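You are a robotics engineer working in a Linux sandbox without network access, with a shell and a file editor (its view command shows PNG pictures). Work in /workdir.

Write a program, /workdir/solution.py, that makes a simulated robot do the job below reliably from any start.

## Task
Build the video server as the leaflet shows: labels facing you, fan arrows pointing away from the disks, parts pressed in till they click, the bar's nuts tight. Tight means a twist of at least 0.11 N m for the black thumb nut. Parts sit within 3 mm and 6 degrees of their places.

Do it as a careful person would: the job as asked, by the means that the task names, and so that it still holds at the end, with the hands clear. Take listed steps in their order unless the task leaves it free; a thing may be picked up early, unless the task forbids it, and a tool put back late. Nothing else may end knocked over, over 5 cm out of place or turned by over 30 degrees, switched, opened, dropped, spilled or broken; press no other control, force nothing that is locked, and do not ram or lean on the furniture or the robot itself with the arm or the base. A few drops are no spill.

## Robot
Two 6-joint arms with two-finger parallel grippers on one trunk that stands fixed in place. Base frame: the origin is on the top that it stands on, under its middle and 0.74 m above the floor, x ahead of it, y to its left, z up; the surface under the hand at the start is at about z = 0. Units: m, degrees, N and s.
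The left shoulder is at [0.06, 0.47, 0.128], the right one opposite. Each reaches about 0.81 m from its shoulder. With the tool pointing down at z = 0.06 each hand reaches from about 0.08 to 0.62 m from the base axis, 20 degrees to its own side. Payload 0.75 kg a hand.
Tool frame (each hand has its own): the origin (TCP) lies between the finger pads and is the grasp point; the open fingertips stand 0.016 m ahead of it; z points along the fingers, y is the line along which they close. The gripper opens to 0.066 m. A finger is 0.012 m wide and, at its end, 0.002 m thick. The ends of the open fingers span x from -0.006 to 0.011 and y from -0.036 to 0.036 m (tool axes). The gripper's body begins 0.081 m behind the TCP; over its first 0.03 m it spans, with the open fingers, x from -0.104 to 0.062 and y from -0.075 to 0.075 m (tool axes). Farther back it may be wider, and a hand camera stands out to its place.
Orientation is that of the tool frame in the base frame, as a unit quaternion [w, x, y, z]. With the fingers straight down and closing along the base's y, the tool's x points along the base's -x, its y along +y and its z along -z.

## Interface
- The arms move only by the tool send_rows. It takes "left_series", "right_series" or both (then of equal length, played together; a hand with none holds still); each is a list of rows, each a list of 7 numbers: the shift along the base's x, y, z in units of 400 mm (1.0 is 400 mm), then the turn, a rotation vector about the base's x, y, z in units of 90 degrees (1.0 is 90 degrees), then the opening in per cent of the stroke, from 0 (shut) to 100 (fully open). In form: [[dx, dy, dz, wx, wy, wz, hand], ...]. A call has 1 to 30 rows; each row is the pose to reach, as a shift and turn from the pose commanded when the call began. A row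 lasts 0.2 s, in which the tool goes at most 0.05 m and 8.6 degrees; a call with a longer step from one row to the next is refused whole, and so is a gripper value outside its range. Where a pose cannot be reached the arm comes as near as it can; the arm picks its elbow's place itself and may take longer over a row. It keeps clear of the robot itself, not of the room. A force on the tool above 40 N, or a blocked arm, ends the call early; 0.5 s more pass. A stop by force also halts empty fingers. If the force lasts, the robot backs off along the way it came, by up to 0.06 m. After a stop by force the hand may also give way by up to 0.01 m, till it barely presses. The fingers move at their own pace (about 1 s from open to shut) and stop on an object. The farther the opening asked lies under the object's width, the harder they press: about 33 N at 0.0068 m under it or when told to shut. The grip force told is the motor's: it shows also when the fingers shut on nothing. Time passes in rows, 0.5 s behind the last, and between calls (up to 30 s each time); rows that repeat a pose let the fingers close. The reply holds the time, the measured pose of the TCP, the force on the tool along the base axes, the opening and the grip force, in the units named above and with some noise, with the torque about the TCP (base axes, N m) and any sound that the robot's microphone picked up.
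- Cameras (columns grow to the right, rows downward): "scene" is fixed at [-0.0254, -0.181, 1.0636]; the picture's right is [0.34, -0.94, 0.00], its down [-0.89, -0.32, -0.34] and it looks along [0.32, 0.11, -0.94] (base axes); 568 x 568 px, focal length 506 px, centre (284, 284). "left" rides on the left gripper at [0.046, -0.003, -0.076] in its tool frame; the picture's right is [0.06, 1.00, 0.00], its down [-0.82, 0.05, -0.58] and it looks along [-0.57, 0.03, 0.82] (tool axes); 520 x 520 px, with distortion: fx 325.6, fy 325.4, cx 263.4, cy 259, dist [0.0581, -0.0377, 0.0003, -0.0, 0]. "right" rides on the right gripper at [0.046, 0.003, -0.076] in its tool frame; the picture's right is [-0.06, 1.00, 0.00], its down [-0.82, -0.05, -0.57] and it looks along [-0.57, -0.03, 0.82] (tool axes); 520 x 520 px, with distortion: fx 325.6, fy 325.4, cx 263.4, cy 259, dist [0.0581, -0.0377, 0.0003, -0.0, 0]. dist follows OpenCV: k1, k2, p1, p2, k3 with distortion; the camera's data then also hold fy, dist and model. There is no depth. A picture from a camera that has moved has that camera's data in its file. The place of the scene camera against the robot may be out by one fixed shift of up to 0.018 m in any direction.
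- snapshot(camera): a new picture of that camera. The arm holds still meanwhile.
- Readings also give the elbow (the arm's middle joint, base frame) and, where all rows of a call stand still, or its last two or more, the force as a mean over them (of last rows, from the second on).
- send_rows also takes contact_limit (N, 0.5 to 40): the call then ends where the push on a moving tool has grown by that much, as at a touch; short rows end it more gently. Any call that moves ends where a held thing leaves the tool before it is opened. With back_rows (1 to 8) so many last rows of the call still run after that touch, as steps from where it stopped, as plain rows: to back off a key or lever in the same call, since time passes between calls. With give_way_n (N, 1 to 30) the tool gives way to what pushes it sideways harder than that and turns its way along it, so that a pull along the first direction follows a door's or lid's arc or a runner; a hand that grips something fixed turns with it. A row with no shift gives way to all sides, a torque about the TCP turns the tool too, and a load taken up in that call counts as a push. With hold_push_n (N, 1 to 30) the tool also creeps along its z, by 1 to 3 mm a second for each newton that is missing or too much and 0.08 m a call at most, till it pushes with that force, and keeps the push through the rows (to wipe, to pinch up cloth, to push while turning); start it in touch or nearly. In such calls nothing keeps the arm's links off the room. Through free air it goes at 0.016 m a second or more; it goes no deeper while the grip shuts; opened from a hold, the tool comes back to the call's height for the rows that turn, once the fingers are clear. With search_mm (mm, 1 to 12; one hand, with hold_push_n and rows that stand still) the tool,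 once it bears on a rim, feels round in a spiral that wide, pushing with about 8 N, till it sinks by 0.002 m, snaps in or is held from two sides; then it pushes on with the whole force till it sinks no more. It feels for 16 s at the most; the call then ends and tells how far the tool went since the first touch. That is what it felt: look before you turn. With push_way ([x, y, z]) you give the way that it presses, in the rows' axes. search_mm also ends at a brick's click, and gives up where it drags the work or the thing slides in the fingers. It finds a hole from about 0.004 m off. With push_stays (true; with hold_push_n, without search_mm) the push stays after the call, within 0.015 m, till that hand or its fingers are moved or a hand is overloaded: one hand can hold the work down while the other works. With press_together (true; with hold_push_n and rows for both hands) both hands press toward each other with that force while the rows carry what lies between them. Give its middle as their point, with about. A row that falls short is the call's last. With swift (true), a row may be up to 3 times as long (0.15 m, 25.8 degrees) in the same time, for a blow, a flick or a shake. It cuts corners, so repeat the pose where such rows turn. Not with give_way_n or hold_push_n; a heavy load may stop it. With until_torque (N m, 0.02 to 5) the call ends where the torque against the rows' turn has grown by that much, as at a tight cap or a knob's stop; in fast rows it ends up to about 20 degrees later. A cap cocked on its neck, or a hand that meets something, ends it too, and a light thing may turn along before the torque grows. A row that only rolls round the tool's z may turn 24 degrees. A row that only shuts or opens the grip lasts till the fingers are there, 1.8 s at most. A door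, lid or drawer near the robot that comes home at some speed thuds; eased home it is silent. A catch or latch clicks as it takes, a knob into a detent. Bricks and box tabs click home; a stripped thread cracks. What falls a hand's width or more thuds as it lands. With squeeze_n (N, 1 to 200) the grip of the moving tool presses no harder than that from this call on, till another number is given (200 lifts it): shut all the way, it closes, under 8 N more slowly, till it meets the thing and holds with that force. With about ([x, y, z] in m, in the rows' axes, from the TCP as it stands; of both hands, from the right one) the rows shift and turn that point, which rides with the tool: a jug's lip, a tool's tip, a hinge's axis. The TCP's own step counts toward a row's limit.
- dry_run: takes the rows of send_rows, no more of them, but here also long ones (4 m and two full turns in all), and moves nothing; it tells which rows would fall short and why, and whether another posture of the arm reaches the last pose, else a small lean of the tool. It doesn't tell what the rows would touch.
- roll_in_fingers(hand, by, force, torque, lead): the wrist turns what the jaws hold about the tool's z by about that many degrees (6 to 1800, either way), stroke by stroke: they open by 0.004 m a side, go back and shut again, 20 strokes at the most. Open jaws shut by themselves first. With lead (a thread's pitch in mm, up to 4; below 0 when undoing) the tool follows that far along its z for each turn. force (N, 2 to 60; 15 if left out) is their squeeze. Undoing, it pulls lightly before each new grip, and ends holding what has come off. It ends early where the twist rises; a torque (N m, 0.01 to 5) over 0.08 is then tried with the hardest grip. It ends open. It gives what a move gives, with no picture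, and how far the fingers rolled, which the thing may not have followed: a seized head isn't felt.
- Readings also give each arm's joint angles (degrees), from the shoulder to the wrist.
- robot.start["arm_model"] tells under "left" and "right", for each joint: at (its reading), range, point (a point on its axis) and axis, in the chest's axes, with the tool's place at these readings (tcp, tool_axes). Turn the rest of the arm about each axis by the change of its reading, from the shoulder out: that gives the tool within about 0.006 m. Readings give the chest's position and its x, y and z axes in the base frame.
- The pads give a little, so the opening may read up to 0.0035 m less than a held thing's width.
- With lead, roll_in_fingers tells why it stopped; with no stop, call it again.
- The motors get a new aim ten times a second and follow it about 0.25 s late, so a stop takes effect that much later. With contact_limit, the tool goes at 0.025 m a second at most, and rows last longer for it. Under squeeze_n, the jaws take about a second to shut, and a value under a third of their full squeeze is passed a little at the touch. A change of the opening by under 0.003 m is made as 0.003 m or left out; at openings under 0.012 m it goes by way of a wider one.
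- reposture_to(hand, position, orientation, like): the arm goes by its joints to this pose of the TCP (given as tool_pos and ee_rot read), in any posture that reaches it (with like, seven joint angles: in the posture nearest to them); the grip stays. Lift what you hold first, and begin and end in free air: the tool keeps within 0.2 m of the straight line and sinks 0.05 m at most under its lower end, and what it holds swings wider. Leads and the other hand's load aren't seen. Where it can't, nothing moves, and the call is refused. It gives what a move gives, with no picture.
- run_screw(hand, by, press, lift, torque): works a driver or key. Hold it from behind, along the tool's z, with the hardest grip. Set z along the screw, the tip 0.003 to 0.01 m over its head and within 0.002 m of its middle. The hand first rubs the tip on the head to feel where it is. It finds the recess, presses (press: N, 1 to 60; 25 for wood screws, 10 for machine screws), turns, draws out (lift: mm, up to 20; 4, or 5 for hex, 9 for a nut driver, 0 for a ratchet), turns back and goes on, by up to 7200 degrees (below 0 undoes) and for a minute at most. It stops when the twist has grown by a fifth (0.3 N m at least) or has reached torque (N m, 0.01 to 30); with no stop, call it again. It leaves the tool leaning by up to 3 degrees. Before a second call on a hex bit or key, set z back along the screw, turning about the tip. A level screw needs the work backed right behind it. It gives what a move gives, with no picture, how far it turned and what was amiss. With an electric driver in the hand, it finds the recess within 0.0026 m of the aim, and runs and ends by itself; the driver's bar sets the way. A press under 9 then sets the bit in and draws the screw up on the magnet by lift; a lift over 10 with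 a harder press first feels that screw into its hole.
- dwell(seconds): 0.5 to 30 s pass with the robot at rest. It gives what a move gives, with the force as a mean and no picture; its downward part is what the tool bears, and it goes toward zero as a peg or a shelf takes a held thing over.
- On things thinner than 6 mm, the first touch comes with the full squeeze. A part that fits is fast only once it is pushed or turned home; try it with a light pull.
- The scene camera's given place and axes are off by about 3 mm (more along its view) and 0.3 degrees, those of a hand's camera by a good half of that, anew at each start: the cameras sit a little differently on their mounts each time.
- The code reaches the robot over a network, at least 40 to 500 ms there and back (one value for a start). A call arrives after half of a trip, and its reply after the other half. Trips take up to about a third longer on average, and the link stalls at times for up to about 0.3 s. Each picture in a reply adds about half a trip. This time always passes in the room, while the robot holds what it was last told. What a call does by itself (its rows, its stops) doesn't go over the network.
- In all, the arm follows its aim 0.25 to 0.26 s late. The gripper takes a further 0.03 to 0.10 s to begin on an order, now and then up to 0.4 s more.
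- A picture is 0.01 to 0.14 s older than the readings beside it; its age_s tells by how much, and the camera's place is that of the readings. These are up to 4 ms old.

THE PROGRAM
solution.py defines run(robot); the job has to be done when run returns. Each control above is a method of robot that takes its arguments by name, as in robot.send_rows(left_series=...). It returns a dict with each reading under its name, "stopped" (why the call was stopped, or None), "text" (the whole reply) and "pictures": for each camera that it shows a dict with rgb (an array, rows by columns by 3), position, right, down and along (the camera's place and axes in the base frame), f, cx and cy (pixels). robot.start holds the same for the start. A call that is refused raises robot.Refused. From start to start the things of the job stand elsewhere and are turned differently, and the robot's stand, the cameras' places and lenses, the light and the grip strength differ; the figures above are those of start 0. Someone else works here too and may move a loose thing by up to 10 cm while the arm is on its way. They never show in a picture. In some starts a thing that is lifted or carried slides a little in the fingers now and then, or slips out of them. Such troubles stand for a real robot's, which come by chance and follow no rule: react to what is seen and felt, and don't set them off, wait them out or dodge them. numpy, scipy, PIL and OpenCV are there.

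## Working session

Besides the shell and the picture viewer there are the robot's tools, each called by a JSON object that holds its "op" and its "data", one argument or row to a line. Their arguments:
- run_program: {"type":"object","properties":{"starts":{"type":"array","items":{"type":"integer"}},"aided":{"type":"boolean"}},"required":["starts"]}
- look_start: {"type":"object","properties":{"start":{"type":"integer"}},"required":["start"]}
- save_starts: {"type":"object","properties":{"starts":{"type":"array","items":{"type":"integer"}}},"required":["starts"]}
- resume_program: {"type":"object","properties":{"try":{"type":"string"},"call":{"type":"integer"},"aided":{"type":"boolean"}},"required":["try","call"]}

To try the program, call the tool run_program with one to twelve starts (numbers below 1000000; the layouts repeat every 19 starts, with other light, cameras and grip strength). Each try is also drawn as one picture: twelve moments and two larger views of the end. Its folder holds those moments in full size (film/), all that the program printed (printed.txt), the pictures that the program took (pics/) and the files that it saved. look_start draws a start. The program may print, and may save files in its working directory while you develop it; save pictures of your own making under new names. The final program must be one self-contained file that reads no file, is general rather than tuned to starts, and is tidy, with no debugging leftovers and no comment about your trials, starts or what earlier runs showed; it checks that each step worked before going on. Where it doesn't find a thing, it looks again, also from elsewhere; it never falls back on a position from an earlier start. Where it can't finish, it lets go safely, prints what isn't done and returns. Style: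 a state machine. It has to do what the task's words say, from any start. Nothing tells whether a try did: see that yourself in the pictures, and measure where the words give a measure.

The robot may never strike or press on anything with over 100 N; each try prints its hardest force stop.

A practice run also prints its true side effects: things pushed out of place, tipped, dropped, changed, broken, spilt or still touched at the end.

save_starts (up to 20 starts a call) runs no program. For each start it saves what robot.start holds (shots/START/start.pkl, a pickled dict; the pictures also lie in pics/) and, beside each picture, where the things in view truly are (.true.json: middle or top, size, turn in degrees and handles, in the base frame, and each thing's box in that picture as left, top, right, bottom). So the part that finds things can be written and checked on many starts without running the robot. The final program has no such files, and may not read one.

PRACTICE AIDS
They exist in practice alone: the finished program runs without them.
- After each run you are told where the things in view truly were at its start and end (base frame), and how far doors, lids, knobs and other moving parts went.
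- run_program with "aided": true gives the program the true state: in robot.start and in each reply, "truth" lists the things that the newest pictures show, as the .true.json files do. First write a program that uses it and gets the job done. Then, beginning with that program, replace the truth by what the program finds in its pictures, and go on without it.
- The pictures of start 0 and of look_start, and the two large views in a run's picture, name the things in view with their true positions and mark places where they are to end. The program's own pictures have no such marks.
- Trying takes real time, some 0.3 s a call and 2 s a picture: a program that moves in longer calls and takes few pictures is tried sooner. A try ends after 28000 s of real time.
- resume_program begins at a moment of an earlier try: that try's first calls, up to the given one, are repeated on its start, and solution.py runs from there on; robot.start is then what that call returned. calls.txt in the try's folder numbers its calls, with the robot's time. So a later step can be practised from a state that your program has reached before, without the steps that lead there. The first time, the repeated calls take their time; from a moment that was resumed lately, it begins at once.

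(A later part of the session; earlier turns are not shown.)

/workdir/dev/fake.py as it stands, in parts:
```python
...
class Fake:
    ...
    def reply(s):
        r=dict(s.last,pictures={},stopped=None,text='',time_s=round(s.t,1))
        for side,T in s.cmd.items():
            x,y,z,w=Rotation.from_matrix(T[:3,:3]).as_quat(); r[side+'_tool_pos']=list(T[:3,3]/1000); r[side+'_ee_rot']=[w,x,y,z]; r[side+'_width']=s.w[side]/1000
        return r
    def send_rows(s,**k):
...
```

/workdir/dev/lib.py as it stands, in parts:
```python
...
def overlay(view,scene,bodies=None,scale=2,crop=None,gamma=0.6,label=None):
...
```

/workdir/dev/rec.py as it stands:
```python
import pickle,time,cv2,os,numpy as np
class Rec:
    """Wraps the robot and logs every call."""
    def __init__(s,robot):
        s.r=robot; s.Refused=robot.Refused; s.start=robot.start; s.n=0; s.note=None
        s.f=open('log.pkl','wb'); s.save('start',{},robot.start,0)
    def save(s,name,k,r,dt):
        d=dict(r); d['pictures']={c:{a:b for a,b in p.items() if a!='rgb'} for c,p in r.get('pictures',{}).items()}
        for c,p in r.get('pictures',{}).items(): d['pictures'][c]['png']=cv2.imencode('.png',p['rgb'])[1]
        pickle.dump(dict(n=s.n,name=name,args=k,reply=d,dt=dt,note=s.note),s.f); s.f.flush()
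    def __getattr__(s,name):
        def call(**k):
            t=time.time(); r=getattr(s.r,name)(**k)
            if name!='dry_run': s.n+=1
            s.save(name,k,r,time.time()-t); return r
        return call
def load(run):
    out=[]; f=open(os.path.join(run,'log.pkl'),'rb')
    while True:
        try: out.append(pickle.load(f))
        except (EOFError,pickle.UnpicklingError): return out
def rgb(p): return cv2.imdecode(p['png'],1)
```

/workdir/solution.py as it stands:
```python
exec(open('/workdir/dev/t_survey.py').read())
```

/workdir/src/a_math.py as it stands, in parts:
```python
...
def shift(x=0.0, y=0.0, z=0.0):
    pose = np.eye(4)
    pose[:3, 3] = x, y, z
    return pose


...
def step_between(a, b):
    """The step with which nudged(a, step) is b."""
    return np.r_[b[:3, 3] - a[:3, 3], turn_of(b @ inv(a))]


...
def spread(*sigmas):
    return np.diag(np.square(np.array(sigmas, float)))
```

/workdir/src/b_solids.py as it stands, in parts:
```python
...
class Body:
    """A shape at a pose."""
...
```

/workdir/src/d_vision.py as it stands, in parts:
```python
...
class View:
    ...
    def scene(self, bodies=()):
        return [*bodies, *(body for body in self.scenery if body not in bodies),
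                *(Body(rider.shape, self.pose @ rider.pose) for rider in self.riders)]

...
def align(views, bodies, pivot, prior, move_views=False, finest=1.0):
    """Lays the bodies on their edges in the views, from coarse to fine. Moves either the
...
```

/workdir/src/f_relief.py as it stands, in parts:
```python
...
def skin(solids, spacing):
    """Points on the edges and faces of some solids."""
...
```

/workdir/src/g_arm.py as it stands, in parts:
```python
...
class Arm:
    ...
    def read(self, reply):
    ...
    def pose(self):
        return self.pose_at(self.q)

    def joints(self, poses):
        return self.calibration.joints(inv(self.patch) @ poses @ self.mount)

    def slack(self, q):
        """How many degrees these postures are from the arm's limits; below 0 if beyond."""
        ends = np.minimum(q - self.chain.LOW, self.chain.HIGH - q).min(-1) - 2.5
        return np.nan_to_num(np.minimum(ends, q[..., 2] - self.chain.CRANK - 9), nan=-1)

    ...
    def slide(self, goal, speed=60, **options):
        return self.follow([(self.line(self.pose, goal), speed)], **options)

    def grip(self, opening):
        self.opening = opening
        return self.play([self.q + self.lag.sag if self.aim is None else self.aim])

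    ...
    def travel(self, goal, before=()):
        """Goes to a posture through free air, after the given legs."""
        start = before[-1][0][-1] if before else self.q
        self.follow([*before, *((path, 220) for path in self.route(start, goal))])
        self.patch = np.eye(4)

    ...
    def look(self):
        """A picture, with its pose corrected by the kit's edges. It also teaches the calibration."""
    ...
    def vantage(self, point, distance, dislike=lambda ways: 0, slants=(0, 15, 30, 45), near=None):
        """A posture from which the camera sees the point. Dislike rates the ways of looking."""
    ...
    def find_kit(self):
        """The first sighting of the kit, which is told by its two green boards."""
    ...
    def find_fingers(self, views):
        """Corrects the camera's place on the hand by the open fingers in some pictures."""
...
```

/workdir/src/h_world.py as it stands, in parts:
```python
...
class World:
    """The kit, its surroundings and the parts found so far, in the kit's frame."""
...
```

{"op": "run_program", "data": {
  "starts": [0,2,3,7,9,12]
}}

```text
start 0: the program ran to its end; ended at 52 s after 39 calls; force stops 0; side effects: none; picture: runs/007_start0/film.png
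truly, at the start (base frame, m): disk clamp bar middle [0.295, 0.185, 0.02], turned -90.0 degrees; heat sink middle [0.415, -0.225, 0.022], turned -90.0 degrees; red disk drive middle [0.28, 0.285, 0.046], turned -90.0 degrees; yellow disk drive middle [0.37, 0.285, 0.046], turned -90.0 degrees; green disk drive middle [0.235, 0.285, 0.046], turned -90.0 degrees; blue disk drive middle [0.325, 0.285, 0.046], turned -90.0 degrees; black thumb nut middle [0.439, -0.023, 0.014], turned -28.0 degrees; case fan middle [0.213, -0.406, 0.019], turned -90.0 degrees; push pin middle [0.484, -0.299, 0.007], turned 161.0 degrees; black thumb nut middle [0.559, 0.246, 0.006], turned -2.0 degrees; case fan middle [0.559, -0.351, 0.013], turned 64.0 degrees; push pin middle [0.431, -0.145, 0.015], turned -70.0 degrees; memory module middle [0.23, -0.325, 0.023], turned -90.0 degrees; memory module middle [0.272, -0.325, 0.023], turned -90.0 degrees; camera power card middle [0.317, -0.33, 0.034], turned -90.0 degrees; power module middle [0.44, -0.479, 0.013], turned -112.0 degrees
truly, at the end (base frame, m): disk clamp bar middle [0.295, 0.185, 0.02], turned -90.0 degrees; heat sink middle [0.415, -0.225, 0.022], turned -90.0 degrees; red disk drive middle [0.28, 0.285, 0.046], turned -90.0 degrees; yellow disk drive middle [0.37, 0.285, 0.046], turned -90.0 degrees; green disk drive middle [0.235, 0.285, 0.046], turned -90.0 degrees; blue disk drive middle [0.325, 0.285, 0.046], turned -90.0 degrees; black thumb nut middle [0.439, -0.023, 0.014], turned -28.0 degrees; case fan middle [0.213, -0.406, 0.019], turned -90.0 degrees; push pin middle [0.484, -0.299, 0.007], turned 161.0 degrees; black thumb nut middle [0.559, 0.246, 0.006], turned -2.0 degrees; case fan middle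 [0.559, -0.351, 0.013], turned 64.0 degrees; push pin middle [0.431, -0.145, 0.015], turned -70.0 degrees; memory module middle [0.23, -0.325, 0.023], turned -90.0 degrees; memory module middle [0.272, -0.325, 0.023], turned -90.0 degrees; camera power card middle [0.317, -0.33, 0.034], turned -90.0 degrees; power module middle [0.44, -0.479, 0.013], turned -112.0 degrees
.9 cpu 0.11
-200 -250 q [ 63.38  25.34  81.5   19.9  116.49  92.24] miss [-0.23  0.01 -0.39  0.16  0.17 -0.25] share 0.80 n 392 [ 0.09 -0.22  1.6   0.05  0.04 -0.18] t 16.3 cpu 0.08
-60 -290 q [ 59.36  25.3   76.64  -0.68 117.43  85.54] miss [ 0.04 -0.21 -0.24  0.25  0.13  0.15] share 0.87 n 549 [-0.05  0.04  0.79  0.04 -0.01 -0.01] t 18.4 cpu 0.06
-50 -420 q [ 34.89  19.03  91.71  -4.18 115.48  61.63] miss [ 0.19  0.03  0.04 -0.14 -0.25  0.02] share 0.83 n 190 [-0.45  0.13  0.25  0.22  0.04 -0.06] t 20.8 cpu 0.07
120 -420 q [ 22.46  15.49  78.96  -8.15 103.33  67.45] miss [-0.14  0.16 -0.27  0.04  0.53  0.12] share 0.90 n 194 [-0.24  0.27  0.19  0.04  0.    0.02] t 23.4 cpu 0.06
260 -330 q [13.98 18.83 68.49  7.05 86.56 77.68] miss [ 0.07 -0.3   0.45 -0.12 -0.25 -0.14] share 0.91 n 218 [-0.62  0.17 -0.12  0.04  0.05 -0.03] t 26.0 cpu 0.06
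90 -260 q [ 18.23  20.51  69.9   19.81 103.86  87.81] miss [-0.06 -0.03  0.25 -0.16 -0.27 -0.06] share 0.83 n 372 [-0.3  -0.05 -0.31  0.06 -0.05 -0.01] t 28.2 cpu 0.06
fingers 0.6339022652656755 [-0.5   0.96  0.09 -0.02  0.14 -0.03] [21.13 14.01 -1.29 -0.15 -0.01  0.98 -0.32 -0.04 -0.17 -2.09  1.1  -0.07  0.86  0.26 -1.41  0.13  0.04 -0.01]
left kit 0.787747742515417 [19.47  7.55  0.    0.   -0.02  0.64 -0.48 -0.23 -0.27 -1.07 -0.27 -0.24 -0.05  0.02 -0.01 -0.01 -0.02  0.  ] cpu 0.26
130 120 q [48.67  4.92 92.42  2.4  68.99 42.18] miss [-0.18 -0.04  0.51  0.65 -0.09 -0.4 ] share 0.66 n 591 [-0.19  1.46  0.4  -0.03  0.34  0.11] t 37.6 cpu 0.14
260 280 q [25.58  8.51 87.41  1.88 70.46 41.6 ] miss [-0.19  0.36 -0.31 -0.31  0.13 -0.43] share 0.53 n 62 [-1.13 -0.19 -0.09  0.01  0.09  0.02] t 40.1 cpu 0.05
130 330 q [25.48  3.13 89.72  4.4  89.69 43.91] miss [-0.33 -0.28  0.23  0.3  -0.56 -0.03] share 0.76 n 157 [-0.18  0.03 -0.57 -0.03  0.03 -0.04] t 42.1 cpu 0.06
20 290 q [26.93  1.41 93.25 15.17 98.3  45.06] miss [ 0.17  0.2  -0.59 -0.41  0.48 -0.06] share 0.67 n 355 [ 1.2   0.93  1.52 -0.31  0.19 -0.08] t 44.1 cpu 0.08
-110 330 q [ 29.41  -4.64 105.48  18.78 105.63  49.64] miss [ 0.16 -0.45  0.15  0.18 -0.18  0.14] share 0.87 n 332 [ 0.16  0.54  0.02 -0.1   0.07  0.08] t 46.1 cpu 0.05
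-200 200 q [ 50.27  -5.74 108.16  29.92  95.73  43.05] miss [-0.09 -0.05  0.27 -0.03  0.09  0.07] share 0.87 n 576 [-0.2   0.13 -0.21  0.02  0.   -0.05] t 48.5 cpu 0.07
fingers 0.6356722792257922 [-0.93 -1.67  0.34 -0.07  0.14  0.02] [14.79 15.94 -0.29  0.47  0.25 -0.79 -0.14 -0.85  0.73 -1.83 -1.58  1.53 -0.96 -0.33 -0.82 -0.06  0.01 -0.03]

start 2: the program ran to its end; ended at 47 s after 39 calls; force stops 0; side effects: none; picture: runs/007_start2/film.png
truly, at the start (base frame, m): disk clamp bar middle [0.345, 0.235, 0.02], turned -90.0 degrees; heat sink middle [0.465, -0.175, 0.023], turned -90.0 degrees; red disk drive middle [0.33, 0.335, 0.047], turned -90.0 degrees; yellow disk drive middle [0.42, 0.335, 0.047], turned -90.0 degrees; green disk drive middle [0.285, 0.335, 0.046], turned -90.0 degrees; blue disk drive middle [0.375, 0.335, 0.047], turned -90.0 degrees; black thumb nut middle [0.468, 0.348, 0.015], turned 12.0 degrees; case fan middle [0.196, 0.028, 0.019], turned -180.0 degrees; push pin middle [0.571, -0.248, 0.007], turned 64.0 degrees; black thumb nut middle [0.472, 0.175, 0.015], turned -26.0 degrees; case fan middle [0.211, -0.335, 0.021], turned -179.0 degrees; memory module middle [0.28, -0.275, 0.023], turned -90.0 degrees; memory module middle [0.322, -0.275, 0.023], turned -90.0 degrees; camera power card middle [0.367, -0.28, 0.034], turned -90.0 degrees; power module middle [0.421, -0.405, 0.013], turned 66.0 degrees; video server chassis middle [0.335, 0.033, 0.058], turned -90.0 degrees
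truly, at the end (base frame, m): disk clamp bar middle [0.345, 0.235, 0.02], turned -90.0 degrees; heat sink middle [0.465, -0.175, 0.023], turned -90.0 degrees; red disk drive middle [0.33, 0.335, 0.047], turned -90.0 degrees; yellow disk drive middle [0.42, 0.335, 0.047], turned -90.0 degrees; green disk drive middle [0.285, 0.335, 0.046], turned -90.0 degrees; blue disk drive middle [0.375, 0.335, 0.047], turned -90.0 degrees; case fan middle [0.196, 0.028, 0.019], turned -180.0 degrees; push pin middle [0.571, -0.248, 0.007], turned 64.0 degrees; black thumb nut middle [0.472, 0.175, 0.015], turned -26.0 degrees; case fan middle [0.211, -0.335, 0.021], turned -179.0 degrees; push pin middle [0.537, -0.387, 0.007], turned 86.0 degrees; memory module middle [0.28, -0.275, 0.023], turned -90.0 degrees; memory module middle [0.322, -0.275, 0.023], turned -90.0 degrees; camera power card middle [0.367, -0.28, 0.034], turned -90.0 degrees; power module middle [0.421, -0.405, 0.013], turned 66.0 degrees; yellow cloth middle [0.337, 0.497, 0.019], its own corners [[0.226, 0.512, 0.005], [0.267, 0.485, 0.001], [0.4, 0.439, 0.001], [0.393, 0.596, 0.002]], 23% lying open
9.02 117.93  76.24] miss [-0.13 -0.63  0.69  0.04 -0.68 -0.35] share 0.74 n 647 [ 0.03  0.17  0.35  0.03 -0.08 -0.08] t 15.0 cpu 0.11
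-60 -290 q [ 60.81  19.1   75.56  -6.83 112.68  63.13] miss [-0.14 -0.12  0.16  0.05 -0.03 -0.46] share 0.84 n 657 [ 0.19  0.21 -0.03  0.03 -0.04 -0.03] t 16.9 cpu 0.07
-50 -420 q [ 49.42  25.95  79.83 -13.03 119.8   54.95] miss [-0.01 -0.1  -0.02  0.19 -0.42  0.39] share 0.89 n 329 [-0.24 -0.15 -0.11  0.02  0.02 -0.04] t 18.9 cpu 0.05
120 -420 q [ 31.25  20.4   71.66 -14.76 103.66  54.78] miss [ 0.08  0.12  0.31 -0.2  -0.01 -0.11] share 0.92 n 177 [ 0.08  0.25 -0.02  0.07  0.02  0.  ] t 21.0 cpu 0.06
260 -330 q [27.52 23.51 63.87 -8.78 85.81 49.54] miss [ 0.06  0.25 -0.68  0.07  1.11 -0.07] share 0.99 n 49 [-0.03 -0.   -0.01  0.    0.01 -0.01] t 22.9 cpu 0.06
90 -260 q [23.42 20.49 66.71 16.92 99.03 69.32] miss [ 0.16 -0.22  0.53 -0.34 -0.71 -0.03] share 0.82 n 385 [-0.34  0.12 -0.25 -0.02  0.01 -0.02] t 25.2 cpu 0.06
fingers 0.6499693419522364 [-1.86 -0.06 -1.73 -0.22  0.14 -0.11] [-21.73 -35.83  -0.06  -0.19   0.09  -0.43   0.46  -0.51   0.76  -0.15  -0.67  -2.63  -0.35   0.44   0.72   0.07   0.11  -0.07]
left kit 0.8282588098493633 [-30.42 -26.9   -0.52  -0.09   0.01  -0.81   0.67  -0.03  -0.74   0.55  -3.43  -0.33   0.13   0.14   0.5    0.08  -0.03   0.  ] cpu 0.25
130 120 q [45.47  9.2  85.98 -5.13 75.17 65.22] miss [-0.25  0.36 -0.61  0.63  0.26 -0.59] share 0.62 n 620 [ 3.89 -2.85  0.63 -0.44 -0.47  0.01] t 33.9 cpu 0.15
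260 280 q [22.91 12.24 83.5  -4.01 67.09 86.33] miss [ 0.16 -0.26  0.5  -0.18 -0.13  0.24] share 1.00 n 43 [ 0.05 -0.14  0.08  0.01  0.04  0.06] t 36.5 cpu 0.06
130 330 q [16.25  6.17 86.34  3.98 86.11 80.93] miss [ 0.1   0.2   0.14 -0.01 -0.32  0.02] share 0.58 n 133 [-0.06 -0.41  0.18 -0.07  0.   -0.01] t 38.2 cpu 0.07
20 290 q [14.37  3.62 90.5  14.33 98.84 58.31] miss [ 0.03  0.06 -0.04 -0.27 -0.1   0.15] share 0.70 n 289 [ 0.48  0.87  1.02 -0.4   0.07 -0.11] t 40.3 cpu 0.07
-110 330 q [ 15.25  -2.95 102.17  13.33 107.53  61.52] miss [-0.14 -0.27 -0.01 -0.35 -0.22 -0.25] share 0.86 n 238 [ 0.34  0.64  0.88 -0.08 -0.06  0.02] t 42.0 cpu 0.05
-200 200 q [ 33.91  -8.6  110.92  26.66 100.76  53.96] miss [-0.06 -0.08 -0.17  0.21  0.54  0.33] share 0.85 n 411 [ 0.08  0.1   0.57  0.03 -0.01 -0.08] t 44.2 cpu 0.07
fingers 0.6185819422043126 [ 1.11 -0.63 -0.91  0.13  0.22 -0.04] [-33.23 -36.96  -0.74   0.14   0.74   0.55   0.42  -1.25   0.37   0.59  -3.72  -2.02  -1.59  -0.34   0.22  -0.05   0.02   0.05]

start 3: the program ran to its end; ended at 44 s after 39 calls; force stops 0; side effects: none; picture: runs/007_start3/film.png
truly, at the start (base frame, m): disk clamp bar middle [0.345, 0.235, 0.02], turned -90.0 degrees; heat sink middle [0.465, -0.175, 0.022], turned -90.0 degrees; red disk drive middle [0.33, 0.335, 0.046], turned -90.0 degrees; yellow disk drive middle [0.42, 0.335, 0.046], turned -90.0 degrees; green disk drive middle [0.285, 0.335, 0.046], turned -90.0 degrees; blue disk drive middle [0.375, 0.335, 0.046], turned -90.0 degrees; black thumb nut middle [0.104, 0.32, 0.006], turned -134.0 degrees; case fan middle [0.62, -0.25, 0.013], turned -9.0 degrees; push pin middle [0.462, 0.044, 0.015], turned -45.0 degrees; black thumb nut middle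 [0.467, 0.206, 0.014], turned 85.0 degrees; case fan middle [0.37, -0.175, 0.038], turned -90.0 degrees; push pin middle [0.282, -0.39, 0.007], turned 131.0 degrees; memory module middle [0.28, -0.275, 0.023], turned -90.0 degrees; memory module middle [0.322, -0.275, 0.023], turned -90.0 degrees; camera power card middle [0.367, -0.28, 0.034], turned -90.0 degrees; power module middle [0.421, -0.393, 0.017], turned -47.0 degrees
truly, at the end (base frame, m): disk clamp bar middle [0.345, 0.235, 0.02], turned -90.0 degrees; heat sink middle [0.465, -0.175, 0.022], turned -90.0 degrees; red disk drive middle [0.33, 0.335, 0.046], turned -90.0 degrees; yellow disk drive middle [0.42, 0.335, 0.046], turned -90.0 degrees; green disk drive middle [0.285, 0.335, 0.046], turned -90.0 degrees; blue disk drive middle [0.375, 0.335, 0.046], turned -90.0 degrees; black thumb nut middle [0.104, 0.32, 0.006], turned -134.0 degrees; case fan middle [0.62, -0.25, 0.013], turned -9.0 degrees; push pin middle [0.462, 0.044, 0.015], turned -45.0 degrees; case fan middle [0.37, -0.175, 0.038], turned -90.0 degrees; push pin middle [0.282, -0.39, 0.007], turned 131.0 degrees; memory module middle [0.28, -0.275, 0.023], turned -90.0 degrees; memory module middle [0.322, -0.275, 0.023], turned -90.0 degrees; camera power card middle [0.367, -0.28, 0.034], turned -90.0 degrees; power module middle [0.421, -0.393, 0.017], turned -47.0 degrees; yellow cloth middle [0.337, 0.497, 0.019], its own corners [[0.226, 0.512, 0.005], [0.267, 0.485, 0.001], [0.4, 0.439, 0.001], [0.393, 0.596, 0.002]], 23% lying open
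s [ 0.17 -0.59  0.51  0.34 -0.53  0.04] share 0.90 n 357 [ 0.1  -0.4   0.87 -0.05 -0.15 -0.01] t 14.1 cpu 0.05
-60 -290 q [ 43.18  26.64  64.34   7.43 117.94  93.22] miss [-0.01  0.23 -0.16 -0.06  0.32 -0.12] share 0.87 n 401 [ 0.11  0.12 -0.29  0.07 -0.1   0.06] t 16.0 cpu 0.06
-50 -420 q [ 35.27  27.86  72.78  -3.92 121.11  85.4 ] miss [-0.2  -0.16  0.25  0.17 -0.26 -0.11] share 1.00 n 77 [-0.17 -0.06 -0.13  0.01 -0.03  0.01] t 17.5 cpu 0.05
120 -420 q [ 25.91  24.69  62.95  -8.83 105.65  93.11] miss [ 0.25  0.46 -0.88 -0.23  0.58  0.29] share 0.95 n 158 [ 0.07 -0.08 -0.24  0.06  0.03 -0.08] t 19.4 cpu 0.05
260 -330 q [ 18.55  27.88  55.57   4.37  86.01 105.96] miss [-0.18  0.05  0.28  0.08  0.01 -0.29] share 0.90 n 197 [-0.42  0.07  0.16  0.01  0.03 -0.01] t 21.3 cpu 0.05
90 -260 q [ 22.62  20.83  66.33  17.52 100.31  68.46] miss [-0.03 -0.45  0.21  0.06 -0.35 -0.06] share 0.81 n 400 [ 0.07 -0.    0.14  0.02 -0.01  0.01] t 23.6 cpu 0.07
fingers 0.6082032365389871 [-2.58 -0.44  0.08 -0.01  0.08 -0.05] [-23.3  -35.73   0.01  -0.15  -0.26  -0.53   0.48   0.13   0.22  -0.26  -1.64  -2.46   2.85   0.97  -1.27   0.19   0.04  -0.07]
left kit 0.8031691504221993 [-24.65 -34.17  -0.     0.01  -0.02  -0.05   0.42  -0.07  -0.3   -0.43  -0.34  -0.01   0.05  -0.09   0.03  -0.    -0.01   0.  ] cpu 0.25
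130 120 q [45.89  7.19 88.63 -3.99 69.85 64.54] miss [-0.13 -0.4   0.24  0.47 -0.73 -0.18] share 0.69 n 623 [ 1.01  0.19  0.17 -0.25  0.09 -0.08] t 31.5 cpu 0.14
260 280 q [22.72 10.74 86.47 -2.69 63.16 84.67] miss [ 0.07  0.32  0.18 -0.36  0.36  0.15] share 1.00 n 41 [-0.62 -0.32 -0.22  0.03  0.1   0.05] t 33.9 cpu 0.05
130 330 q [ 18.48   5.24  88.04   3.12  80.84 104.01] miss [ 0.18  0.27  0.19  0.08 -0.12 -0.06] share 0.58 n 96 [ 0.22 -0.76  0.42 -0.12 -0.04 -0.01] t 35.7 cpu 0.06
20 290 q [ 25.66   2.31  90.86   7.04  89.95 113.43] miss [-0.05 -0.28  0.11 -0.08 -0.27  0.06] share 0.76 n 227 [-1.39 -1.07  0.11  0.25 -0.25  0.11] t 37.2 cpu 0.05
-110 330 q [ 28.99  -0.7   99.84   8.34 100.3  119.24] miss [-0.07 -0.17 -0.23  0.01  0.02 -0.28] share 0.75 n 129 [ 0.34  0.13 -0.31 -0.08 -0.01 -0.  ] t 38.7 cpu 0.05
-200 200 q [ 43.58  -7.73 107.98  24.27  94.15  86.72] miss [-0.29 -0.06  0.07 -0.01 -0.07 -0.18] share 0.83 n 425 [ 0.08 -0.32  0.81  0.03 -0.08 -0.17] t 41.2 cpu 0.08
fingers 0.6753986036729471 [-0.48  0.31  0.15 -0.12  0.26 -0.05] [-25.43 -33.66   0.51   0.13   0.08   0.15   0.42  -0.14   0.04  -0.3   -0.62  -0.24  -0.57  -1.57  -0.42  -0.05  -0.19   0.03]

start 7: the program ran to its end; ended at 57 s after 39 calls; force stops 0; side effects: none; picture: runs/007_start7/film.png
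truly, at the start (base frame, m): disk clamp bar middle [0.345, 0.235, 0.02], turned -90.0 degrees; heat sink middle [0.483, -0.175, 0.022], turned -94.0 degrees; red disk drive middle [0.33, 0.335, 0.046], turned -90.0 degrees; yellow disk drive middle [0.42, 0.335, 0.046], turned -90.0 degrees; green disk drive middle [0.285, 0.335, 0.046], turned -90.0 degrees; blue disk drive middle [0.375, 0.335, 0.046], turned -90.0 degrees; black thumb nut middle [0.599, 0.304, 0.006], turned -10.0 degrees; case fan middle [0.214, -0.346, 0.021], turned -129.0 degrees; push pin middle [0.431, -0.381, 0.007], turned 156.0 degrees; black thumb nut middle [0.503, 0.238, 0.014], turned -176.0 degrees; case fan middle [0.473, 0.092, 0.021], turned -166.0 degrees; push pin middle [0.301, -0.389, 0.007], turned -27.0 degrees; memory module middle [0.28, -0.275, 0.023], turned -90.0 degrees; memory module middle [0.322, -0.275, 0.023], turned -90.0 degrees; camera power card middle [0.367, -0.28, 0.034], turned -90.0 degrees; power module middle [0.619, -0.237, 0.013], turned 96.0 degrees
truly, at the end (base frame, m): disk clamp bar middle [0.345, 0.235, 0.02], turned -90.0 degrees; heat sink middle [0.483, -0.175, 0.022], turned -94.0 degrees; red disk drive middle [0.33, 0.335, 0.046], turned -90.0 degrees; yellow disk drive middle [0.42, 0.335, 0.046], turned -90.0 degrees; green disk drive middle [0.285, 0.335, 0.046], turned -90.0 degrees; blue disk drive middle [0.375, 0.335, 0.046], turned -90.0 degrees; black thumb nut middle [0.599, 0.304, 0.006], turned -10.0 degrees; case fan middle [0.214, -0.346, 0.021], turned -129.0 degrees; push pin middle [0.431, -0.381, 0.007], turned 156.0 degrees; black thumb nut middle [0.503, 0.238, 0.014], turned -176.0 degrees; case fan middle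 [0.473, 0.092, 0.021], turned -166.0 degrees; push pin middle [0.301, -0.389, 0.007], turned -27.0 degrees; memory module middle [0.28, -0.275, 0.023], turned -90.0 degrees; memory module middle [0.322, -0.275, 0.023], turned -90.0 degrees; camera power card middle [0.367, -0.28, 0.034], turned -90.0 degrees; power module middle [0.619, -0.237, 0.013], turned 96.0 degrees
 ] miss [ 0.04 -0.7   0.7   0.05  0.13  0.15] share 0.83 n 296 [-0.39  0.8   0.5   0.   -0.26 -0.1 ] t 18.1 cpu 0.07
-60 -290 q [ 46.56  27.53  62.43   0.91 116.81  92.11] miss [-0.09 -0.4   0.42  0.14 -0.25  0.12] share 0.83 n 387 [-0.19 -0.01 -0.08 -0.02 -0.08 -0.07] t 20.6 cpu 0.06
-50 -420 q [ 38.99  28.63  70.56 -10.45 120.94  84.15] miss [ 0.04 -0.37 -0.33 -0.04  0.13 -0.05] share 0.72 n 76 [-0.09  0.11 -0.23  0.05 -0.    0.01] t 22.7 cpu 0.05
120 -420 q [ 29.19  24.97  63.02 -15.5  104.51  91.06] miss [-0.04  0.16  0.26  0.22  0.09 -0.19] share 0.96 n 161 [-0.2  -0.09 -0.13  0.02  0.03 -0.06] t 25.2 cpu 0.05
260 -330 q [ 22.22  27.81  54.73  -3.42  84.82 104.48] miss [ 0.03 -0.14 -0.05  0.03  0.01 -0.05] share 0.91 n 206 [-0.51 -0.03  0.22 -0.03  0.05 -0.04] t 27.9 cpu 0.05
90 -260 q [26.28 21.64 65.32  9.68 99.56 67.42] miss [ 0.12  0.19 -0.15 -0.45  0.24  0.42] share 0.79 n 383 [-0.48  0.07 -0.03 -0.06  0.03 -0.1 ] t 30.9 cpu 0.06
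fingers 0.6166383048454351 [-0.46  2.01 -3.63 -0.33  0.12  0.08] [ -7.58 -43.42   1.37   0.     0.08  -1.94  -0.06  -0.41   0.42   7.19  -0.09   0.5    0.62  -0.41   1.77   0.17  -0.11   0.02]
left kit 0.7901941693478713 [-25.31 -33.1    0.11   0.06  -0.07  -0.93   0.57  -0.06  -0.15  -2.54   0.43  -0.73   0.04  -0.12  -0.08  -0.05  -0.04   0.02] cpu 0.26
130 120 q [45.39  6.84 89.32 -2.16 69.6  65.97] miss [-0.05  0.13 -0.09  0.25  0.04 -0.05] share 0.64 n 620 [ 1.65 -0.98 -0.97 -0.26 -0.04 -0.1 ] t 40.0 cpu 0.14
260 280 q [21.85  9.59 87.47 -0.57 61.25 85.72] miss [-0.03 -0.25  0.15 -0.26 -0.25  0.12] share 0.98 n 43 [-0.91 -0.35 -0.42  0.04  0.13  0.04] t 43.0 cpu 0.06
130 330 q [ 17.55   4.71  88.94   4.85  79.71 105.01] miss [ 0.07  0.34  0.06 -0.13 -0.08 -0.05] share 0.58 n 96 [-0.32 -0.53  0.05 -0.06  0.04 -0.02] t 45.5 cpu 0.06
20 290 q [ 19.8    5.93  87.16  13.28  93.23 110.39] miss [ 0.03 -0.12 -0.35 -0.13  0.01  0.21] share 0.63 n 234 [-0.65 -0.72  0.08  0.18 -0.04  0.03] t 47.6 cpu 0.05
-110 330 q [ 26.35   4.41  96.98  11.91 104.77  97.04] miss [-0.07 -0.03  0.19  0.01 -0.12 -0.39] share 0.73 n 143 [-0.74 -0.15  0.06 -0.05 -0.03  0.04] t 50.1 cpu 0.06
-200 200 q [ 44.38  -2.45 103.49  25.23  99.21  67.15] miss [-0.02 -0.08 -0.05  0.1   0.08  0.12] share 0.81 n 498 [-0.57 -0.54  0.96  0.04 -0.01 -0.12] t 53.2 cpu 0.07
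fingers 0.6938560253795079 [ 0.87 -1.5   2.63 -0.04  0.17 -0.27] [-23.49 -35.26  -0.35   0.3   -0.27  -0.21   0.43  -0.01   0.39  -1.98  -0.09  -1.63  -0.8   -0.42  -2.35  -0.03  -0.09   0.05]

start 9: the program ran to its end; ended at 51 s after 39 calls; force stops 0; side effects: none; picture: runs/007_start9/film.png
truly, at the start (base frame, m): disk clamp bar middle [0.345, 0.135, 0.02], turned -90.0 degrees; heat sink middle [0.481, -0.261, 0.022], turned -73.0 degrees; red disk drive middle [0.33, 0.235, 0.046], turned -90.0 degrees; yellow disk drive middle [0.42, 0.235, 0.046], turned -90.0 degrees; green disk drive middle [0.285, 0.235, 0.046], turned -90.0 degrees; blue disk drive middle [0.375, 0.235, 0.046], turned -90.0 degrees; black thumb nut middle [0.48, 0.24, 0.014], turned -10.0 degrees; case fan middle [0.247, -0.44, 0.021], turned -105.0 degrees; push pin middle [0.42, -0.391, 0.015], turned -137.0 degrees; black thumb nut middle [0.588, 0.238, 0.006], turned -80.0 degrees; case fan middle [0.365, -0.51, 0.013], turned 150.0 degrees; push pin middle [0.504, -0.386, 0.015], turned 106.0 degrees; memory module middle [0.28, -0.375, 0.023], turned -90.0 degrees; memory module middle [0.322, -0.375, 0.023], turned -90.0 degrees; camera power card middle [0.367, -0.38, 0.034], turned -90.0 degrees; power module middle [0.474, -0.081, 0.021], turned -89.0 degrees
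truly, at the end (base frame, m): disk clamp bar middle [0.345, 0.135, 0.02], turned -90.0 degrees; heat sink middle [0.481, -0.261, 0.022], turned -73.0 degrees; red disk drive middle [0.33, 0.235, 0.046], turned -90.0 degrees; yellow disk drive middle [0.42, 0.235, 0.046], turned -90.0 degrees; green disk drive middle [0.285, 0.235, 0.046], turned -90.0 degrees; blue disk drive middle [0.375, 0.235, 0.046], turned -90.0 degrees; case fan middle [0.247, -0.44, 0.021], turned -105.0 degrees; push pin middle [0.42, -0.391, 0.015], turned -137.0 degrees; case fan middle [0.365, -0.51, 0.013], turned 150.0 degrees; push pin middle [0.504, -0.386, 0.015], turned 106.0 degrees; memory module middle [0.28, -0.375, 0.023], turned -90.0 degrees; memory module middle [0.322, -0.375, 0.023], turned -90.0 degrees; camera power card middle [0.367, -0.38, 0.034], turned -90.0 degrees; power module middle [0.474, -0.081, 0.021], turned -89.0 degrees; yellow cloth middle [0.338, 0.397, 0.019], its own corners [[0.226, 0.412, 0.005], [0.267, 0.385, 0.001], [0.4, 0.338, 0.001], [0.393, 0.496, 0.002]], 23% lying open
7.25 122.9   58.24] miss [ 0.14 -0.36  0.07  0.35 -0.12 -0.03] share 0.85 n 669 [-0.82 -0.39  0.31 -0.05  0.02 -0.09] t 16.8 cpu 0.10
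-60 -290 q [ 47.08  14.52  85.95  -9.72 113.15  42.59] miss [-0.18 -0.19  0.19  0.04  0.08 -0.3 ] share 0.83 n 645 [-0.54 -0.12 -0.16  0.02 -0.04  0.04] t 19.0 cpu 0.07
-50 -420 q [ 41.29  13.   100.42 -22.71 109.63  41.11] miss [-0.11 -0.27  0.21 -0.13 -0.29  0.08] share 0.86 n 307 [-0.05  0.08 -0.04  0.06 -0.01  0.03] t 20.9 cpu 0.06
120 -420 q [ 20.62  11.4   84.66 -20.33  95.88  37.92] miss [-0.05  0.04 -0.11  0.22  0.47 -0.03] share 0.94 n 182 [ 0.26  0.13 -0.08  0.06 -0.01 -0.02] t 23.3 cpu 0.06
260 -330 q [ 17.29  15.16  77.68 -11.03  77.36  32.1 ] miss [ 0.18  0.02  0.55 -0.27 -0.51  0.22] share 0.95 n 47 [-0.19  0.05 -0.11  0.03  0.04 -0.03] t 25.4 cpu 0.05
90 -260 q [12.37 13.92 76.61 11.72 98.8  50.16] miss [-0.03  0.04 -0.22 -0.28  0.25  0.19] share 0.77 n 386 [-0.36 -0.2  -0.27 -0.04  0.   -0.07] t 27.9 cpu 0.06
fingers 0.6179494692918489 [-1.37  1.65 -1.31  0.07  0.09 -0.11] [-14.75  62.4    0.78   0.08   0.2   -1.02   0.02  -0.31   0.09   3.2    0.6    4.02   0.45  -0.59  -0.63   0.02  -0.02   0.1 ]
left kit 0.7686679475418927 [-17.35  48.11   0.13   0.03  -0.05   2.08   0.11  -0.37   0.42  -2.16   1.12  -0.82   0.04   0.07  -0.16  -0.04  -0.02   0.02] cpu 0.25
130 120 q [45.91 13.6  82.09  8.7  63.52 58.92] miss [-0.14  0.67 -0.44  0.14  0.26  0.11] share 0.67 n 616 [-0.13  4.51  1.2   0.05  0.1   0.15] t 36.5 cpu 0.15
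260 280 q [26.11 14.78 79.83  7.43 63.88 61.6 ] miss [-0.06  0.03  0.1  -0.05 -0.25 -0.36] share 0.57 n 64 [-1.38  0.18 -0.21  0.03  0.11  0.02] t 38.8 cpu 0.06
130 330 q [26.19  9.34 82.1   9.2  84.03 65.53] miss [-0.17 -0.02  0.46  0.07 -0.33  0.11] share 0.77 n 155 [ 0.61 -0.15  0.17  0.02 -0.01 -0.02] t 40.8 cpu 0.06
20 290 q [27.42  7.39 85.25 20.35 92.35 67.33] miss [ 0.17  0.2  -0.55 -0.28  0.61 -0.03] share 0.69 n 306 [ 0.95  0.74  1.02 -0.26  0.11 -0.11] t 42.8 cpu 0.07
-110 330 q [ 31.68   6.89  91.47  21.7  105.55  52.13] miss [ 0.05 -0.31  0.35  0.21 -0.37 -0.11] share 0.85 n 331 [ 0.71  0.63  0.32 -0.04  0.05  0.06] t 45.2 cpu 0.06
-200 200 q [49.07  6.17 93.64 31.19 96.45 42.83] miss [-0.14 -0.12  0.4  -0.08 -0.2   0.16] share 0.86 n 564 [-0.27  0.35  0.01  0.01 -0.01  0.02] t 47.3 cpu 0.07
fingers 0.6645103090315488 [ 0.52 -0.45 -1.72  0.23  0.23 -0.01] [-24.1   64.52  -0.07   0.46   0.21  -0.33   0.72  -0.59   0.63  -3.24   0.23   2.24  -0.81  -1.42   1.49  -0.03  -0.07  -0.02]

start 12: the program ran to its end; ended at 49 s after 39 calls; force stops 0; side effects: none; picture: runs/007_start12/film.png
truly, at the start (base frame, m): disk clamp bar middle [0.345, 0.185, 0.02], turned -90.0 degrees; heat sink middle [0.465, -0.225, 0.022], turned -90.0 degrees; red disk drive middle [0.33, 0.285, 0.046], turned -90.0 degrees; yellow disk drive middle [0.42, 0.285, 0.046], turned -90.0 degrees; green disk drive middle [0.285, 0.285, 0.046], turned -90.0 degrees; blue disk drive middle [0.375, 0.285, 0.046], turned -90.0 degrees; black thumb nut middle [0.459, 0.294, 0.014], turned 65.0 degrees; case fan middle [0.604, -0.352, 0.013], turned 122.0 degrees; black thumb nut middle [0.134, 0.185, 0.006], turned -161.0 degrees; case fan middle [0.32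, -0.482, 0.013], turned 37.0 degrees; memory module middle [0.28, -0.325, 0.023], turned -90.0 degrees; memory module middle [0.322, -0.325, 0.023], turned -90.0 degrees; camera power card middle [0.367, -0.33, 0.034], turned -90.0 degrees; power module middle [0.417, -0.33, 0.031], turned -90.0 degrees; video server chassis middle [0.335, -0.017, 0.058], turned -90.0 degrees; video server kit board middle [0.355, -0.02, 0.017], turned -90.0 degrees
truly, at the end (base frame, m): disk clamp bar middle [0.345, 0.185, 0.02], turned -90.0 degrees; heat sink middle [0.465, -0.225, 0.022], turned -90.0 degrees; red disk drive middle [0.33, 0.285, 0.046], turned -90.0 degrees; yellow disk drive middle [0.42, 0.285, 0.046], turned -90.0 degrees; green disk drive middle [0.285, 0.285, 0.046], turned -90.0 degrees; blue disk drive middle [0.375, 0.285, 0.046], turned -90.0 degrees; case fan middle [0.604, -0.352, 0.013], turned 122.0 degrees; push pin middle [0.502, -0.425, 0.007], turned 172.0 degrees; black thumb nut middle [0.134, 0.185, 0.006], turned -161.0 degrees; case fan middle [0.32, -0.482, 0.013], turned 37.0 degrees; push pin middle [0.396, -0.474, 0.007], turned 72.0 degrees; memory module middle [0.28, -0.325, 0.023], turned -90.0 degrees; memory module middle [0.322, -0.325, 0.023], turned -90.0 degrees; camera power card middle [0.367, -0.33, 0.034], turned -90.0 degrees; power module middle [0.417, -0.33, 0.031], turned -90.0 degrees; yellow cloth middle [0.337, 0.447, 0.019], its own corners [[0.226, 0.462, 0.005], [0.267, 0.435, 0.001], [0.4, 0.389, 0.001], [0.393, 0.546, 0.002]], 23% lying open
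3.75 109.93  84.  ] miss [-0.13 -0.35  0.49  0.18 -0.46 -0.37] share 0.71 n 426 [ 0.49  0.22  0.17  0.03 -0.06 -0.04] t 15.7 cpu 0.06
-60 -290 q [ 48.18  10.51  85.68  -1.42 104.84  94.94] miss [-0.2   0.24 -0.55  0.22  0.44 -0.24] share 0.85 n 414 [ 0.11 -0.14 -0.06  0.02 -0.13 -0.07] t 18.0 cpu 0.05
-50 -420 q [ 43.3    7.78  99.03 -13.74 104.22  92.14] miss [-0.12 -0.48  0.21 -0.11  0.02 -0.32] share 1.00 n 77 [-0.    0.12 -0.47  0.03 -0.03  0.04] t 19.8 cpu 0.06
120 -420 q [ 23.22   3.69  92.85 -12.13  84.11  90.74] miss [0.38 0.14 0.02 0.06 0.44 0.48] share 0.98 n 159 [ 0.44 -0.1  -0.03  0.02 -0.01 -0.03] t 22.2 cpu 0.06
260 -330 q [17.77  7.97 89.55 -1.57 61.59 80.88] miss [-0.2   0.21 -0.1  -0.27  0.18 -0.16] share 0.91 n 157 [-0.04  0.    0.38 -0.02 -0.02  0.03] t 24.2 cpu 0.05
90 -260 q [ 16.6    3.74  90.38  17.11  80.42 102.98] miss [ 0.17 -0.4   0.49 -0.2  -0.6  -0.04] share 0.95 n 304 [ 0.01  0.03 -0.03  0.09 -0.    0.02] t 26.7 cpu 0.06
fingers 0.6302100878613656 [ 0.51 -0.76 -1.99 -0.09  0.23 -0.07] [-18.76  16.02   0.55  -0.04  -0.21  -0.43   0.26  -0.05   0.33   0.37   0.03  -2.14  -0.71  -0.17   0.56   0.    -0.12  -0.05]
left kit 0.8576038820790621 [-29.43  10.    -0.06  -0.01  -0.03   0.5    0.55  -0.55  -0.3   -0.87  -0.56  -0.59   0.08   0.03   0.04   0.    -0.02   0.01] cpu 0.26
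130 120 q [40.33  8.04 90.28  8.48 63.78 54.47] miss [-0.07  0.33 -0.15 -0.16  0.23  0.03] share 0.67 n 620 [ 0.33 -0.65  0.88  0.02  0.13  0.03] t 36.3 cpu 0.15
260 280 q [20.26 13.53 81.77  7.64 65.62 57.72] miss [-0.2   0.09 -0.63  0.03 -0.    0.12] share 0.58 n 62 [-0.71  0.4  -0.04 -0.    0.09  0.03] t 38.5 cpu 0.06
130 330 q [20.32  8.37 84.29  7.02 85.98 61.47] miss [ 0.12  0.14  0.45 -0.23 -0.27  0.24] share 0.77 n 154 [-0.68  0.64 -0.27  0.02  0.04  0.02] t 40.3 cpu 0.06
20 290 q [21.13  5.41 88.65 17.39 94.68 62.84] miss [ 0.23 -0.24  0.21 -0.17 -0.25 -0.32] share 0.72 n 316 [ 0.29  0.98 -0.77 -0.14  0.09 -0.05] t 42.1 cpu 0.09
-110 330 q [ 25.22   4.46  95.45  16.04 108.16  47.4 ] miss [-0.17 -0.18  0.07  0.14 -0.27 -0.41] share 0.86 n 337 [ 0.19  0.44  0.34 -0.12  0.06  0.1 ] t 44.3 cpu 0.05
-200 200 q [ 44.03   0.52 101.12  27.15  99.75  39.48] miss [ 0.13 -0.5   0.46  0.09  0.21  0.1 ] share 0.85 n 577 [-0.35  0.19 -0.24  0.03  0.03  0.07] t 46.5 cpu 0.07
fingers 0.6515184168300518 [-4.58 -1.03  2.59  0.14  0.19 -0.15] [-30.84  13.27  -0.06   0.31   0.17   0.25   0.62  -0.47   0.07  -0.92  -1.56  -0.41   1.13   0.43  -2.27  -0.1   -0.07   0.  ]
```

```bash
cd /workdir; cat > dev/harness.py <<'E'
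import sys,time,pickle,traceback; sys.path.insert(0,'/workdir/dev')
exec(open('/workdir/dev/lib.py').read())
from rec import Rec
_out=open('out.txt','w',buffering=1); _print=print
def print(*a,**k): _print(*a,file=_out,**k)
def extra(r): return [l for l in r['text'].split('\n') if not l.startswith(('left_','right_','chest','time_s','left joints','right joints'))]
_n=[0]
def shot(view,name,bodies=None,**k):
    _n[0]+=1; cv2.imwrite('o%03d_%s.jpg'%(_n[0],name),overlay(view,view.scene(bodies or []),bodies or view.scenery,label=name,**k),[1,90])
def guarded(f):
    def run(robot):
        try: f(Rec(robot))
        except Exception: print(traceback.format_exc()); _print('EXC',traceback.format_exc()[-300:])
    return run
E
cat > dev/t_phys1.py <<'E'
exec(open('/workdir/dev/harness.py').read())
class Kind:
    def __init__(s,shape): s.shape=shape; s.skin=skin(shape.solids,5)
class Part(Body):
    def __init__(s,name,shape,pose): s.name=name; s.kind=Kind(shape); s.shape=shape; s.pose=pose
def setup(robot,sides,pts):
    w=World(); arms={s:Arm(robot,s,w) for s in ('left','right')}
    for s in arms: arms[s].travel(Arm.HOME)
    for s in sides:
        a=arms[s]; V=[a.find_kit()]
        for x,y in pts[s]: a.travel(a.vantage(np.array([x,y,10.]),260)); V.append(a.look())
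        f=a.find_fingers(V); print(s,'fingers',f.share,f.step); a.travel(Arm.HOME)
    w.hazards=[]
    return w,arms
def say(a,tag,goal=None):
    print('  %-8s t=%.1f'%(tag,a.reply['time_s']),'' if goal is None else step_between(goal,a.pose),'F',a.force,'w %.1f g %.0f'%(a.width,a.reply[a.side+'_finger_force']),[e[:150] for e in extra(a.reply)])
def choose(a,part,seat,grips):
    best=None
    for g in grips:
        q=a.joints(np.array([part.pose@g,shift(z=60)@part.pose@g,seat@g,shift(z=70)@seat@g]))
        c=np.abs(q[:,5]).max() if (a.slack(q)>0).all() else 1e9
        print('   grip',a.slack(q),q[:,5])
        if best is None or c<best[0]: best=c,g
    return best[1]
def pick(a,part,g,opening,lift):
    a.opening=66; a.travel(a.joints(part.pose@g@shift(z=-50))); v=a.look()
    f=align([v],[part],part.pose[:3,3].copy(),spread(2,2,.5,1,1,2)); print(part.name,'kit %.2f %d'%(v.fit.share,v.fit.count),v.fit.step,'part %.2f %d'%(f.share,f.count),f.step,part.pose[:3,3]); shot(v,part.name+'_pre')
    a.grip(opening); goal=part.pose@g; a.slide(goal); say(a,'down',goal)
    a.grip(0); say(a,'shut',goal); part.in_hand=inv(a.pose)@part.pose; a.load=part; print('  in hand',step_between(inv(g),part.in_hand))
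    part.in_hand[1,3]=inv(g)[1,3]
    up=shift(z=lift)@a.pose; a.slide(up,free=False,contact_limit=25); say(a,'lift',up); inhand(a,part,'lift')
def inhand(a,part,tag):
    v=a.look(); part.pose=a.pose@part.in_hand; R=np.kron(np.eye(2),a.pose[:3,:3]); b=Body(part.shape,part.pose.copy()); v.scenery=[x for x in v.scenery if x is not part]
    f=align([v],[b],a.pose[:3,3].copy(),R@spread(2,.5,2,1.5,3,1.5)@R.T); sd=np.sqrt(np.diag(inv(R.T@f.information@R+1e-3*np.eye(6))))
    print('  inhand',tag,'kit %.2f %d'%(v.fit.share,v.fit.count),v.fit.step,'part %.2f %d'%(f.share,f.count),R.T@f.step,'sd',sd); v.scenery.append(b); shot(v,part.name+'_'+tag)
def insert(a,part,seat,entry,opening,force=22):
    T=lambda h: shift(z=h)@seat@inv(part.in_hand)
    a.travel(a.joints(T(max(entry+15,0)+50))); a.slide(T(entry+8)); inhand(a,part,'over')
    for k in range(3):
        a.slide(T(entry+2),30); say(a,'aim',T(entry+2))
        if norm(step_between(T(entry+2),a.pose)[:2])<.5: break
    st=a.slide(T(-2),25,free=False,contact_limit=12); say(a,'in',T(0))
    z=[[0]*6+[0]]*5
    if step_between(T(0),a.pose)[2]>entry-3:
        a.read(a.robot.send_rows(**{a.side+'_series':z},hold_push_n=12,search_mm=4)); a.aim=None; say(a,'search',T(0))
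    for F in (10,force):
        a.read(a.robot.send_rows(**{a.side+'_series':z*2},hold_push_n=F)); a.aim=None; say(a,'push%d'%F,T(0))
    inhand(a,part,'in')
    a.opening=opening; a.read(a.robot.send_rows(**{a.side+'_series':[[0]*6+[opening/.66]]})); say(a,'open',T(0)); part.pose=seat.copy(); a.load=None
    a.slide(shift(z=50)@a.pose,free=False); a.grip(66); v=a.look()
    f=align([v],[part],part.pose[:3,3].copy(),spread(2,2,3,2,2,2)); print('  seated part %.2f %d'%(f.share,f.count),f.step); shot(v,part.name+'_done')
def down(z,yaws=(90,-90),x=0,y=0): return [shift(x,y,z+16)@rz(a)@shift(x=3.8)@ry(180) for a in yaws]
@guarded
def run(robot):
    w,A=setup(robot,('right','left'),{'right':[(0,-280),(0,-90)],'left':[(0,280),(0,84)]})
    P=lambda n,s,*p: w.parts.append(Part(n,s,shift(*p))) or w.parts[-1]
    mem=[P('mem%d'%k,MEMORY,*r,23) for k,r in enumerate(MEMORY_RACKS)]; card=P('card',CARD,*CARD_RACK,34); bar=P('bar',BAR,*BAR_RACK,20); sink=P('sink',SINK,130,-205,22)
    disks={n:P(n,DISKS[n],*r,46.3) for n,r in zip(('green','red','blue','yellow'),DISK_RACKS)}
    jobs=[('right',sink,shift(CPU_X,PCB_Y,35),down(0),52,30,8),
          ('right',mem[0],shift(MEMORY_XS[0],PCB_Y,PCB+15),down(6),12,35,17),('right',mem[1],shift(MEMORY_XS[1],PCB_Y,PCB+15),down(-2),12,35,17),
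          ('right',card,shift(CARD_X,PCB_Y,PCB+26),down(8),14,35,17)]
    jobs+=[('left',disks[n],shift(x,DISK_Y,PCB+38),down(38-d),23,35,32) for n,x,d in zip(('red','yellow','green','blue'),DISK_XS,(20,24,14,20))]
    jobs+=[('left',bar,shift(0,DISK_Y,POST_TOP+3),down(-2.5,(0,180)),28,35,14)]
    for side,part,seat,grips,opening,lift,entry in jobs:
        a=A[side]
        if side=='left' and norm(A['right'].q-Arm.HOME)>5: A['right'].travel(Arm.HOME)
        try: g=choose(a,part,seat,grips); pick(a,part,g,opening,lift); insert(a,part,seat,entry,opening)
        except Trouble as e:
            print('TROUBLE',e); a.grip(opening); a.load=None; a.slide(shift(z=60)@a.pose,free=False)
E
echo "exec(open('/workdir/dev/t_phys1.py').read())" > solution.py
cd /tmp/w; python - <<'E' 2>&1 | tail -5
exec(open('/workdir/dev/t_phys1.py').read()); exec(open('/workdir/dev/fake.py').read())
run(Fake())
E
grep -v "^  [a-z]" out.txt | cut -c1-150 | head -50
```

```text
right fingers 0.9807643892604999 [-0.05  0.   -0.08  0.    0.06  0.  ]
left fingers 0.9406379995695824 [-0.02 -0.01 -0.07 -0.01  0.03 -0.  ]
   grip [44.87 49.45 47.37 51.4 ] [-55.04 -55.03 -23.89 -23.89]
   grip [45.55 48.26 16.76 16.77] [124.25 124.24 155.74 155.73]
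sink kit 0.99 572 [-0.09  0.13 -0.05 -0.01  0.01  0.  ] part 0.00 681 [ 0.04 -0.    0.    0.    0.    0.  ] [ 130.04 -205.     22.  ]
   grip [33.87 40.75 48.66 49.08] [-48.9  -48.88 -29.92 -29.91]
   grip [33.   39.96 22.87 22.88] [129.79 129.77 149.63 149.62]
mem0 kit 0.98 600 [-0.01 -0.    0.06 -0.01 -0.01  0.  ] part 0.09 335 [ 0.55  1.79  0.03 -0.24 -0.38  2.06] [ -54.45 -303.21   23.03]
   grip [36.79 45.6  45.53 49.18] [-55.   -54.98 -33.11 -33.1 ]
   grip [36.75 44.84 26.1  26.11] [123.76 123.74 146.4  146.39]
mem1 kit 0.98 593 [-0.01  0.01 -0.01  0.01  0.    0.  ] part 0.08 331 [ 0.9   2.28  0.02 -0.22 -0.15  1.7 ] [ -12.1  -302.72   23.02]
   grip [42.43 54.79 44.25 43.86] [-60.83 -60.82 -36.3  -36.3 ]
   grip [42.36 54.21 29.32 29.33] [118.   117.99 143.18 143.17]
card kit 0.98 587 [ 0.01  0.01  0.05 -0.01 -0.01  0.  ] part 0.05 336 [ 0.71 -1.84  0.    0.19 -0.4   1.29] [  32.71 -311.84   34.  ]
   grip [43.05 43.05 15.55 15.55] [129.45 129.45 156.95 156.95]
   grip [46.98 51.74 47.05 40.69] [-49.4  -49.39 -22.64 -22.64]
red kit 0.93 614 [ 0.15 -0.06 -0.02  0.01  0.01 -0.  ] part 0.10 128 [-0.93  5.49 -0.24 -0.49 -0.14 -0.22] [ -5.93 310.49  46.06]
   grip [49.12 50.77 19.73 19.73] [120.33 120.32 152.77 152.77]
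   grip [49.31 50.62 44.02 39.81] [-58.7  -58.69 -26.81 -26.81]
yellow kit 0.91 606 [ 0.06 -0.05  0.   -0.01  0.02  0.  ] part 0.08 129 [-0.79  6.13 -0.21 -0.63 -0.13 -0.56] [ 84.21 311.13  46.09]
   grip [36.48 36.49 23.63 23.63] [136.02 136.01 148.87 148.87]
   grip [44.06 50.27 41.28 35.89] [-42.86 -42.85 -30.68 -30.67]
green kit 0.93 600 [ 0.05  0.03  0.04 -0.    0.01  0.  ] part 0.14 131 [-1.08  4.93 -0.29 -0.14 -0.17 -0.02] [-51.08 309.93  46.01]
   grip [47.95 48.12 27.23 27.24] [124.39 124.38 145.27 145.26]
   grip [48.09 51.26 37.07 34.25] [-54.58 -54.57 -34.26 -34.25]
blue kit 0.93 605 [ 0.    0.    0.02  0.    0.   -0.  ] part 0.13 130 [-0.89  5.66 -0.29 -0.55 -0.13  0.19] [ 39.11 310.66  46.01]
   grip [42.2  52.98 44.02 34.52] [50.06 50.06 60.61 60.61]
   grip [41.89 43.42 44.71 34.89] [-129.09 -129.08 -118.6  -118.6 ]
TROUBLE there is no clear way
```

```bash
cd /workdir; sed -i 's/a.travel(a.joints(part.pose@g@shift(z=-50)))/a.travel(a.joints(part.pose@g@shift(z=-70 if part.name=="bar" else -50)))/' dev/t_phys1.py
```

```text
(no output)
```

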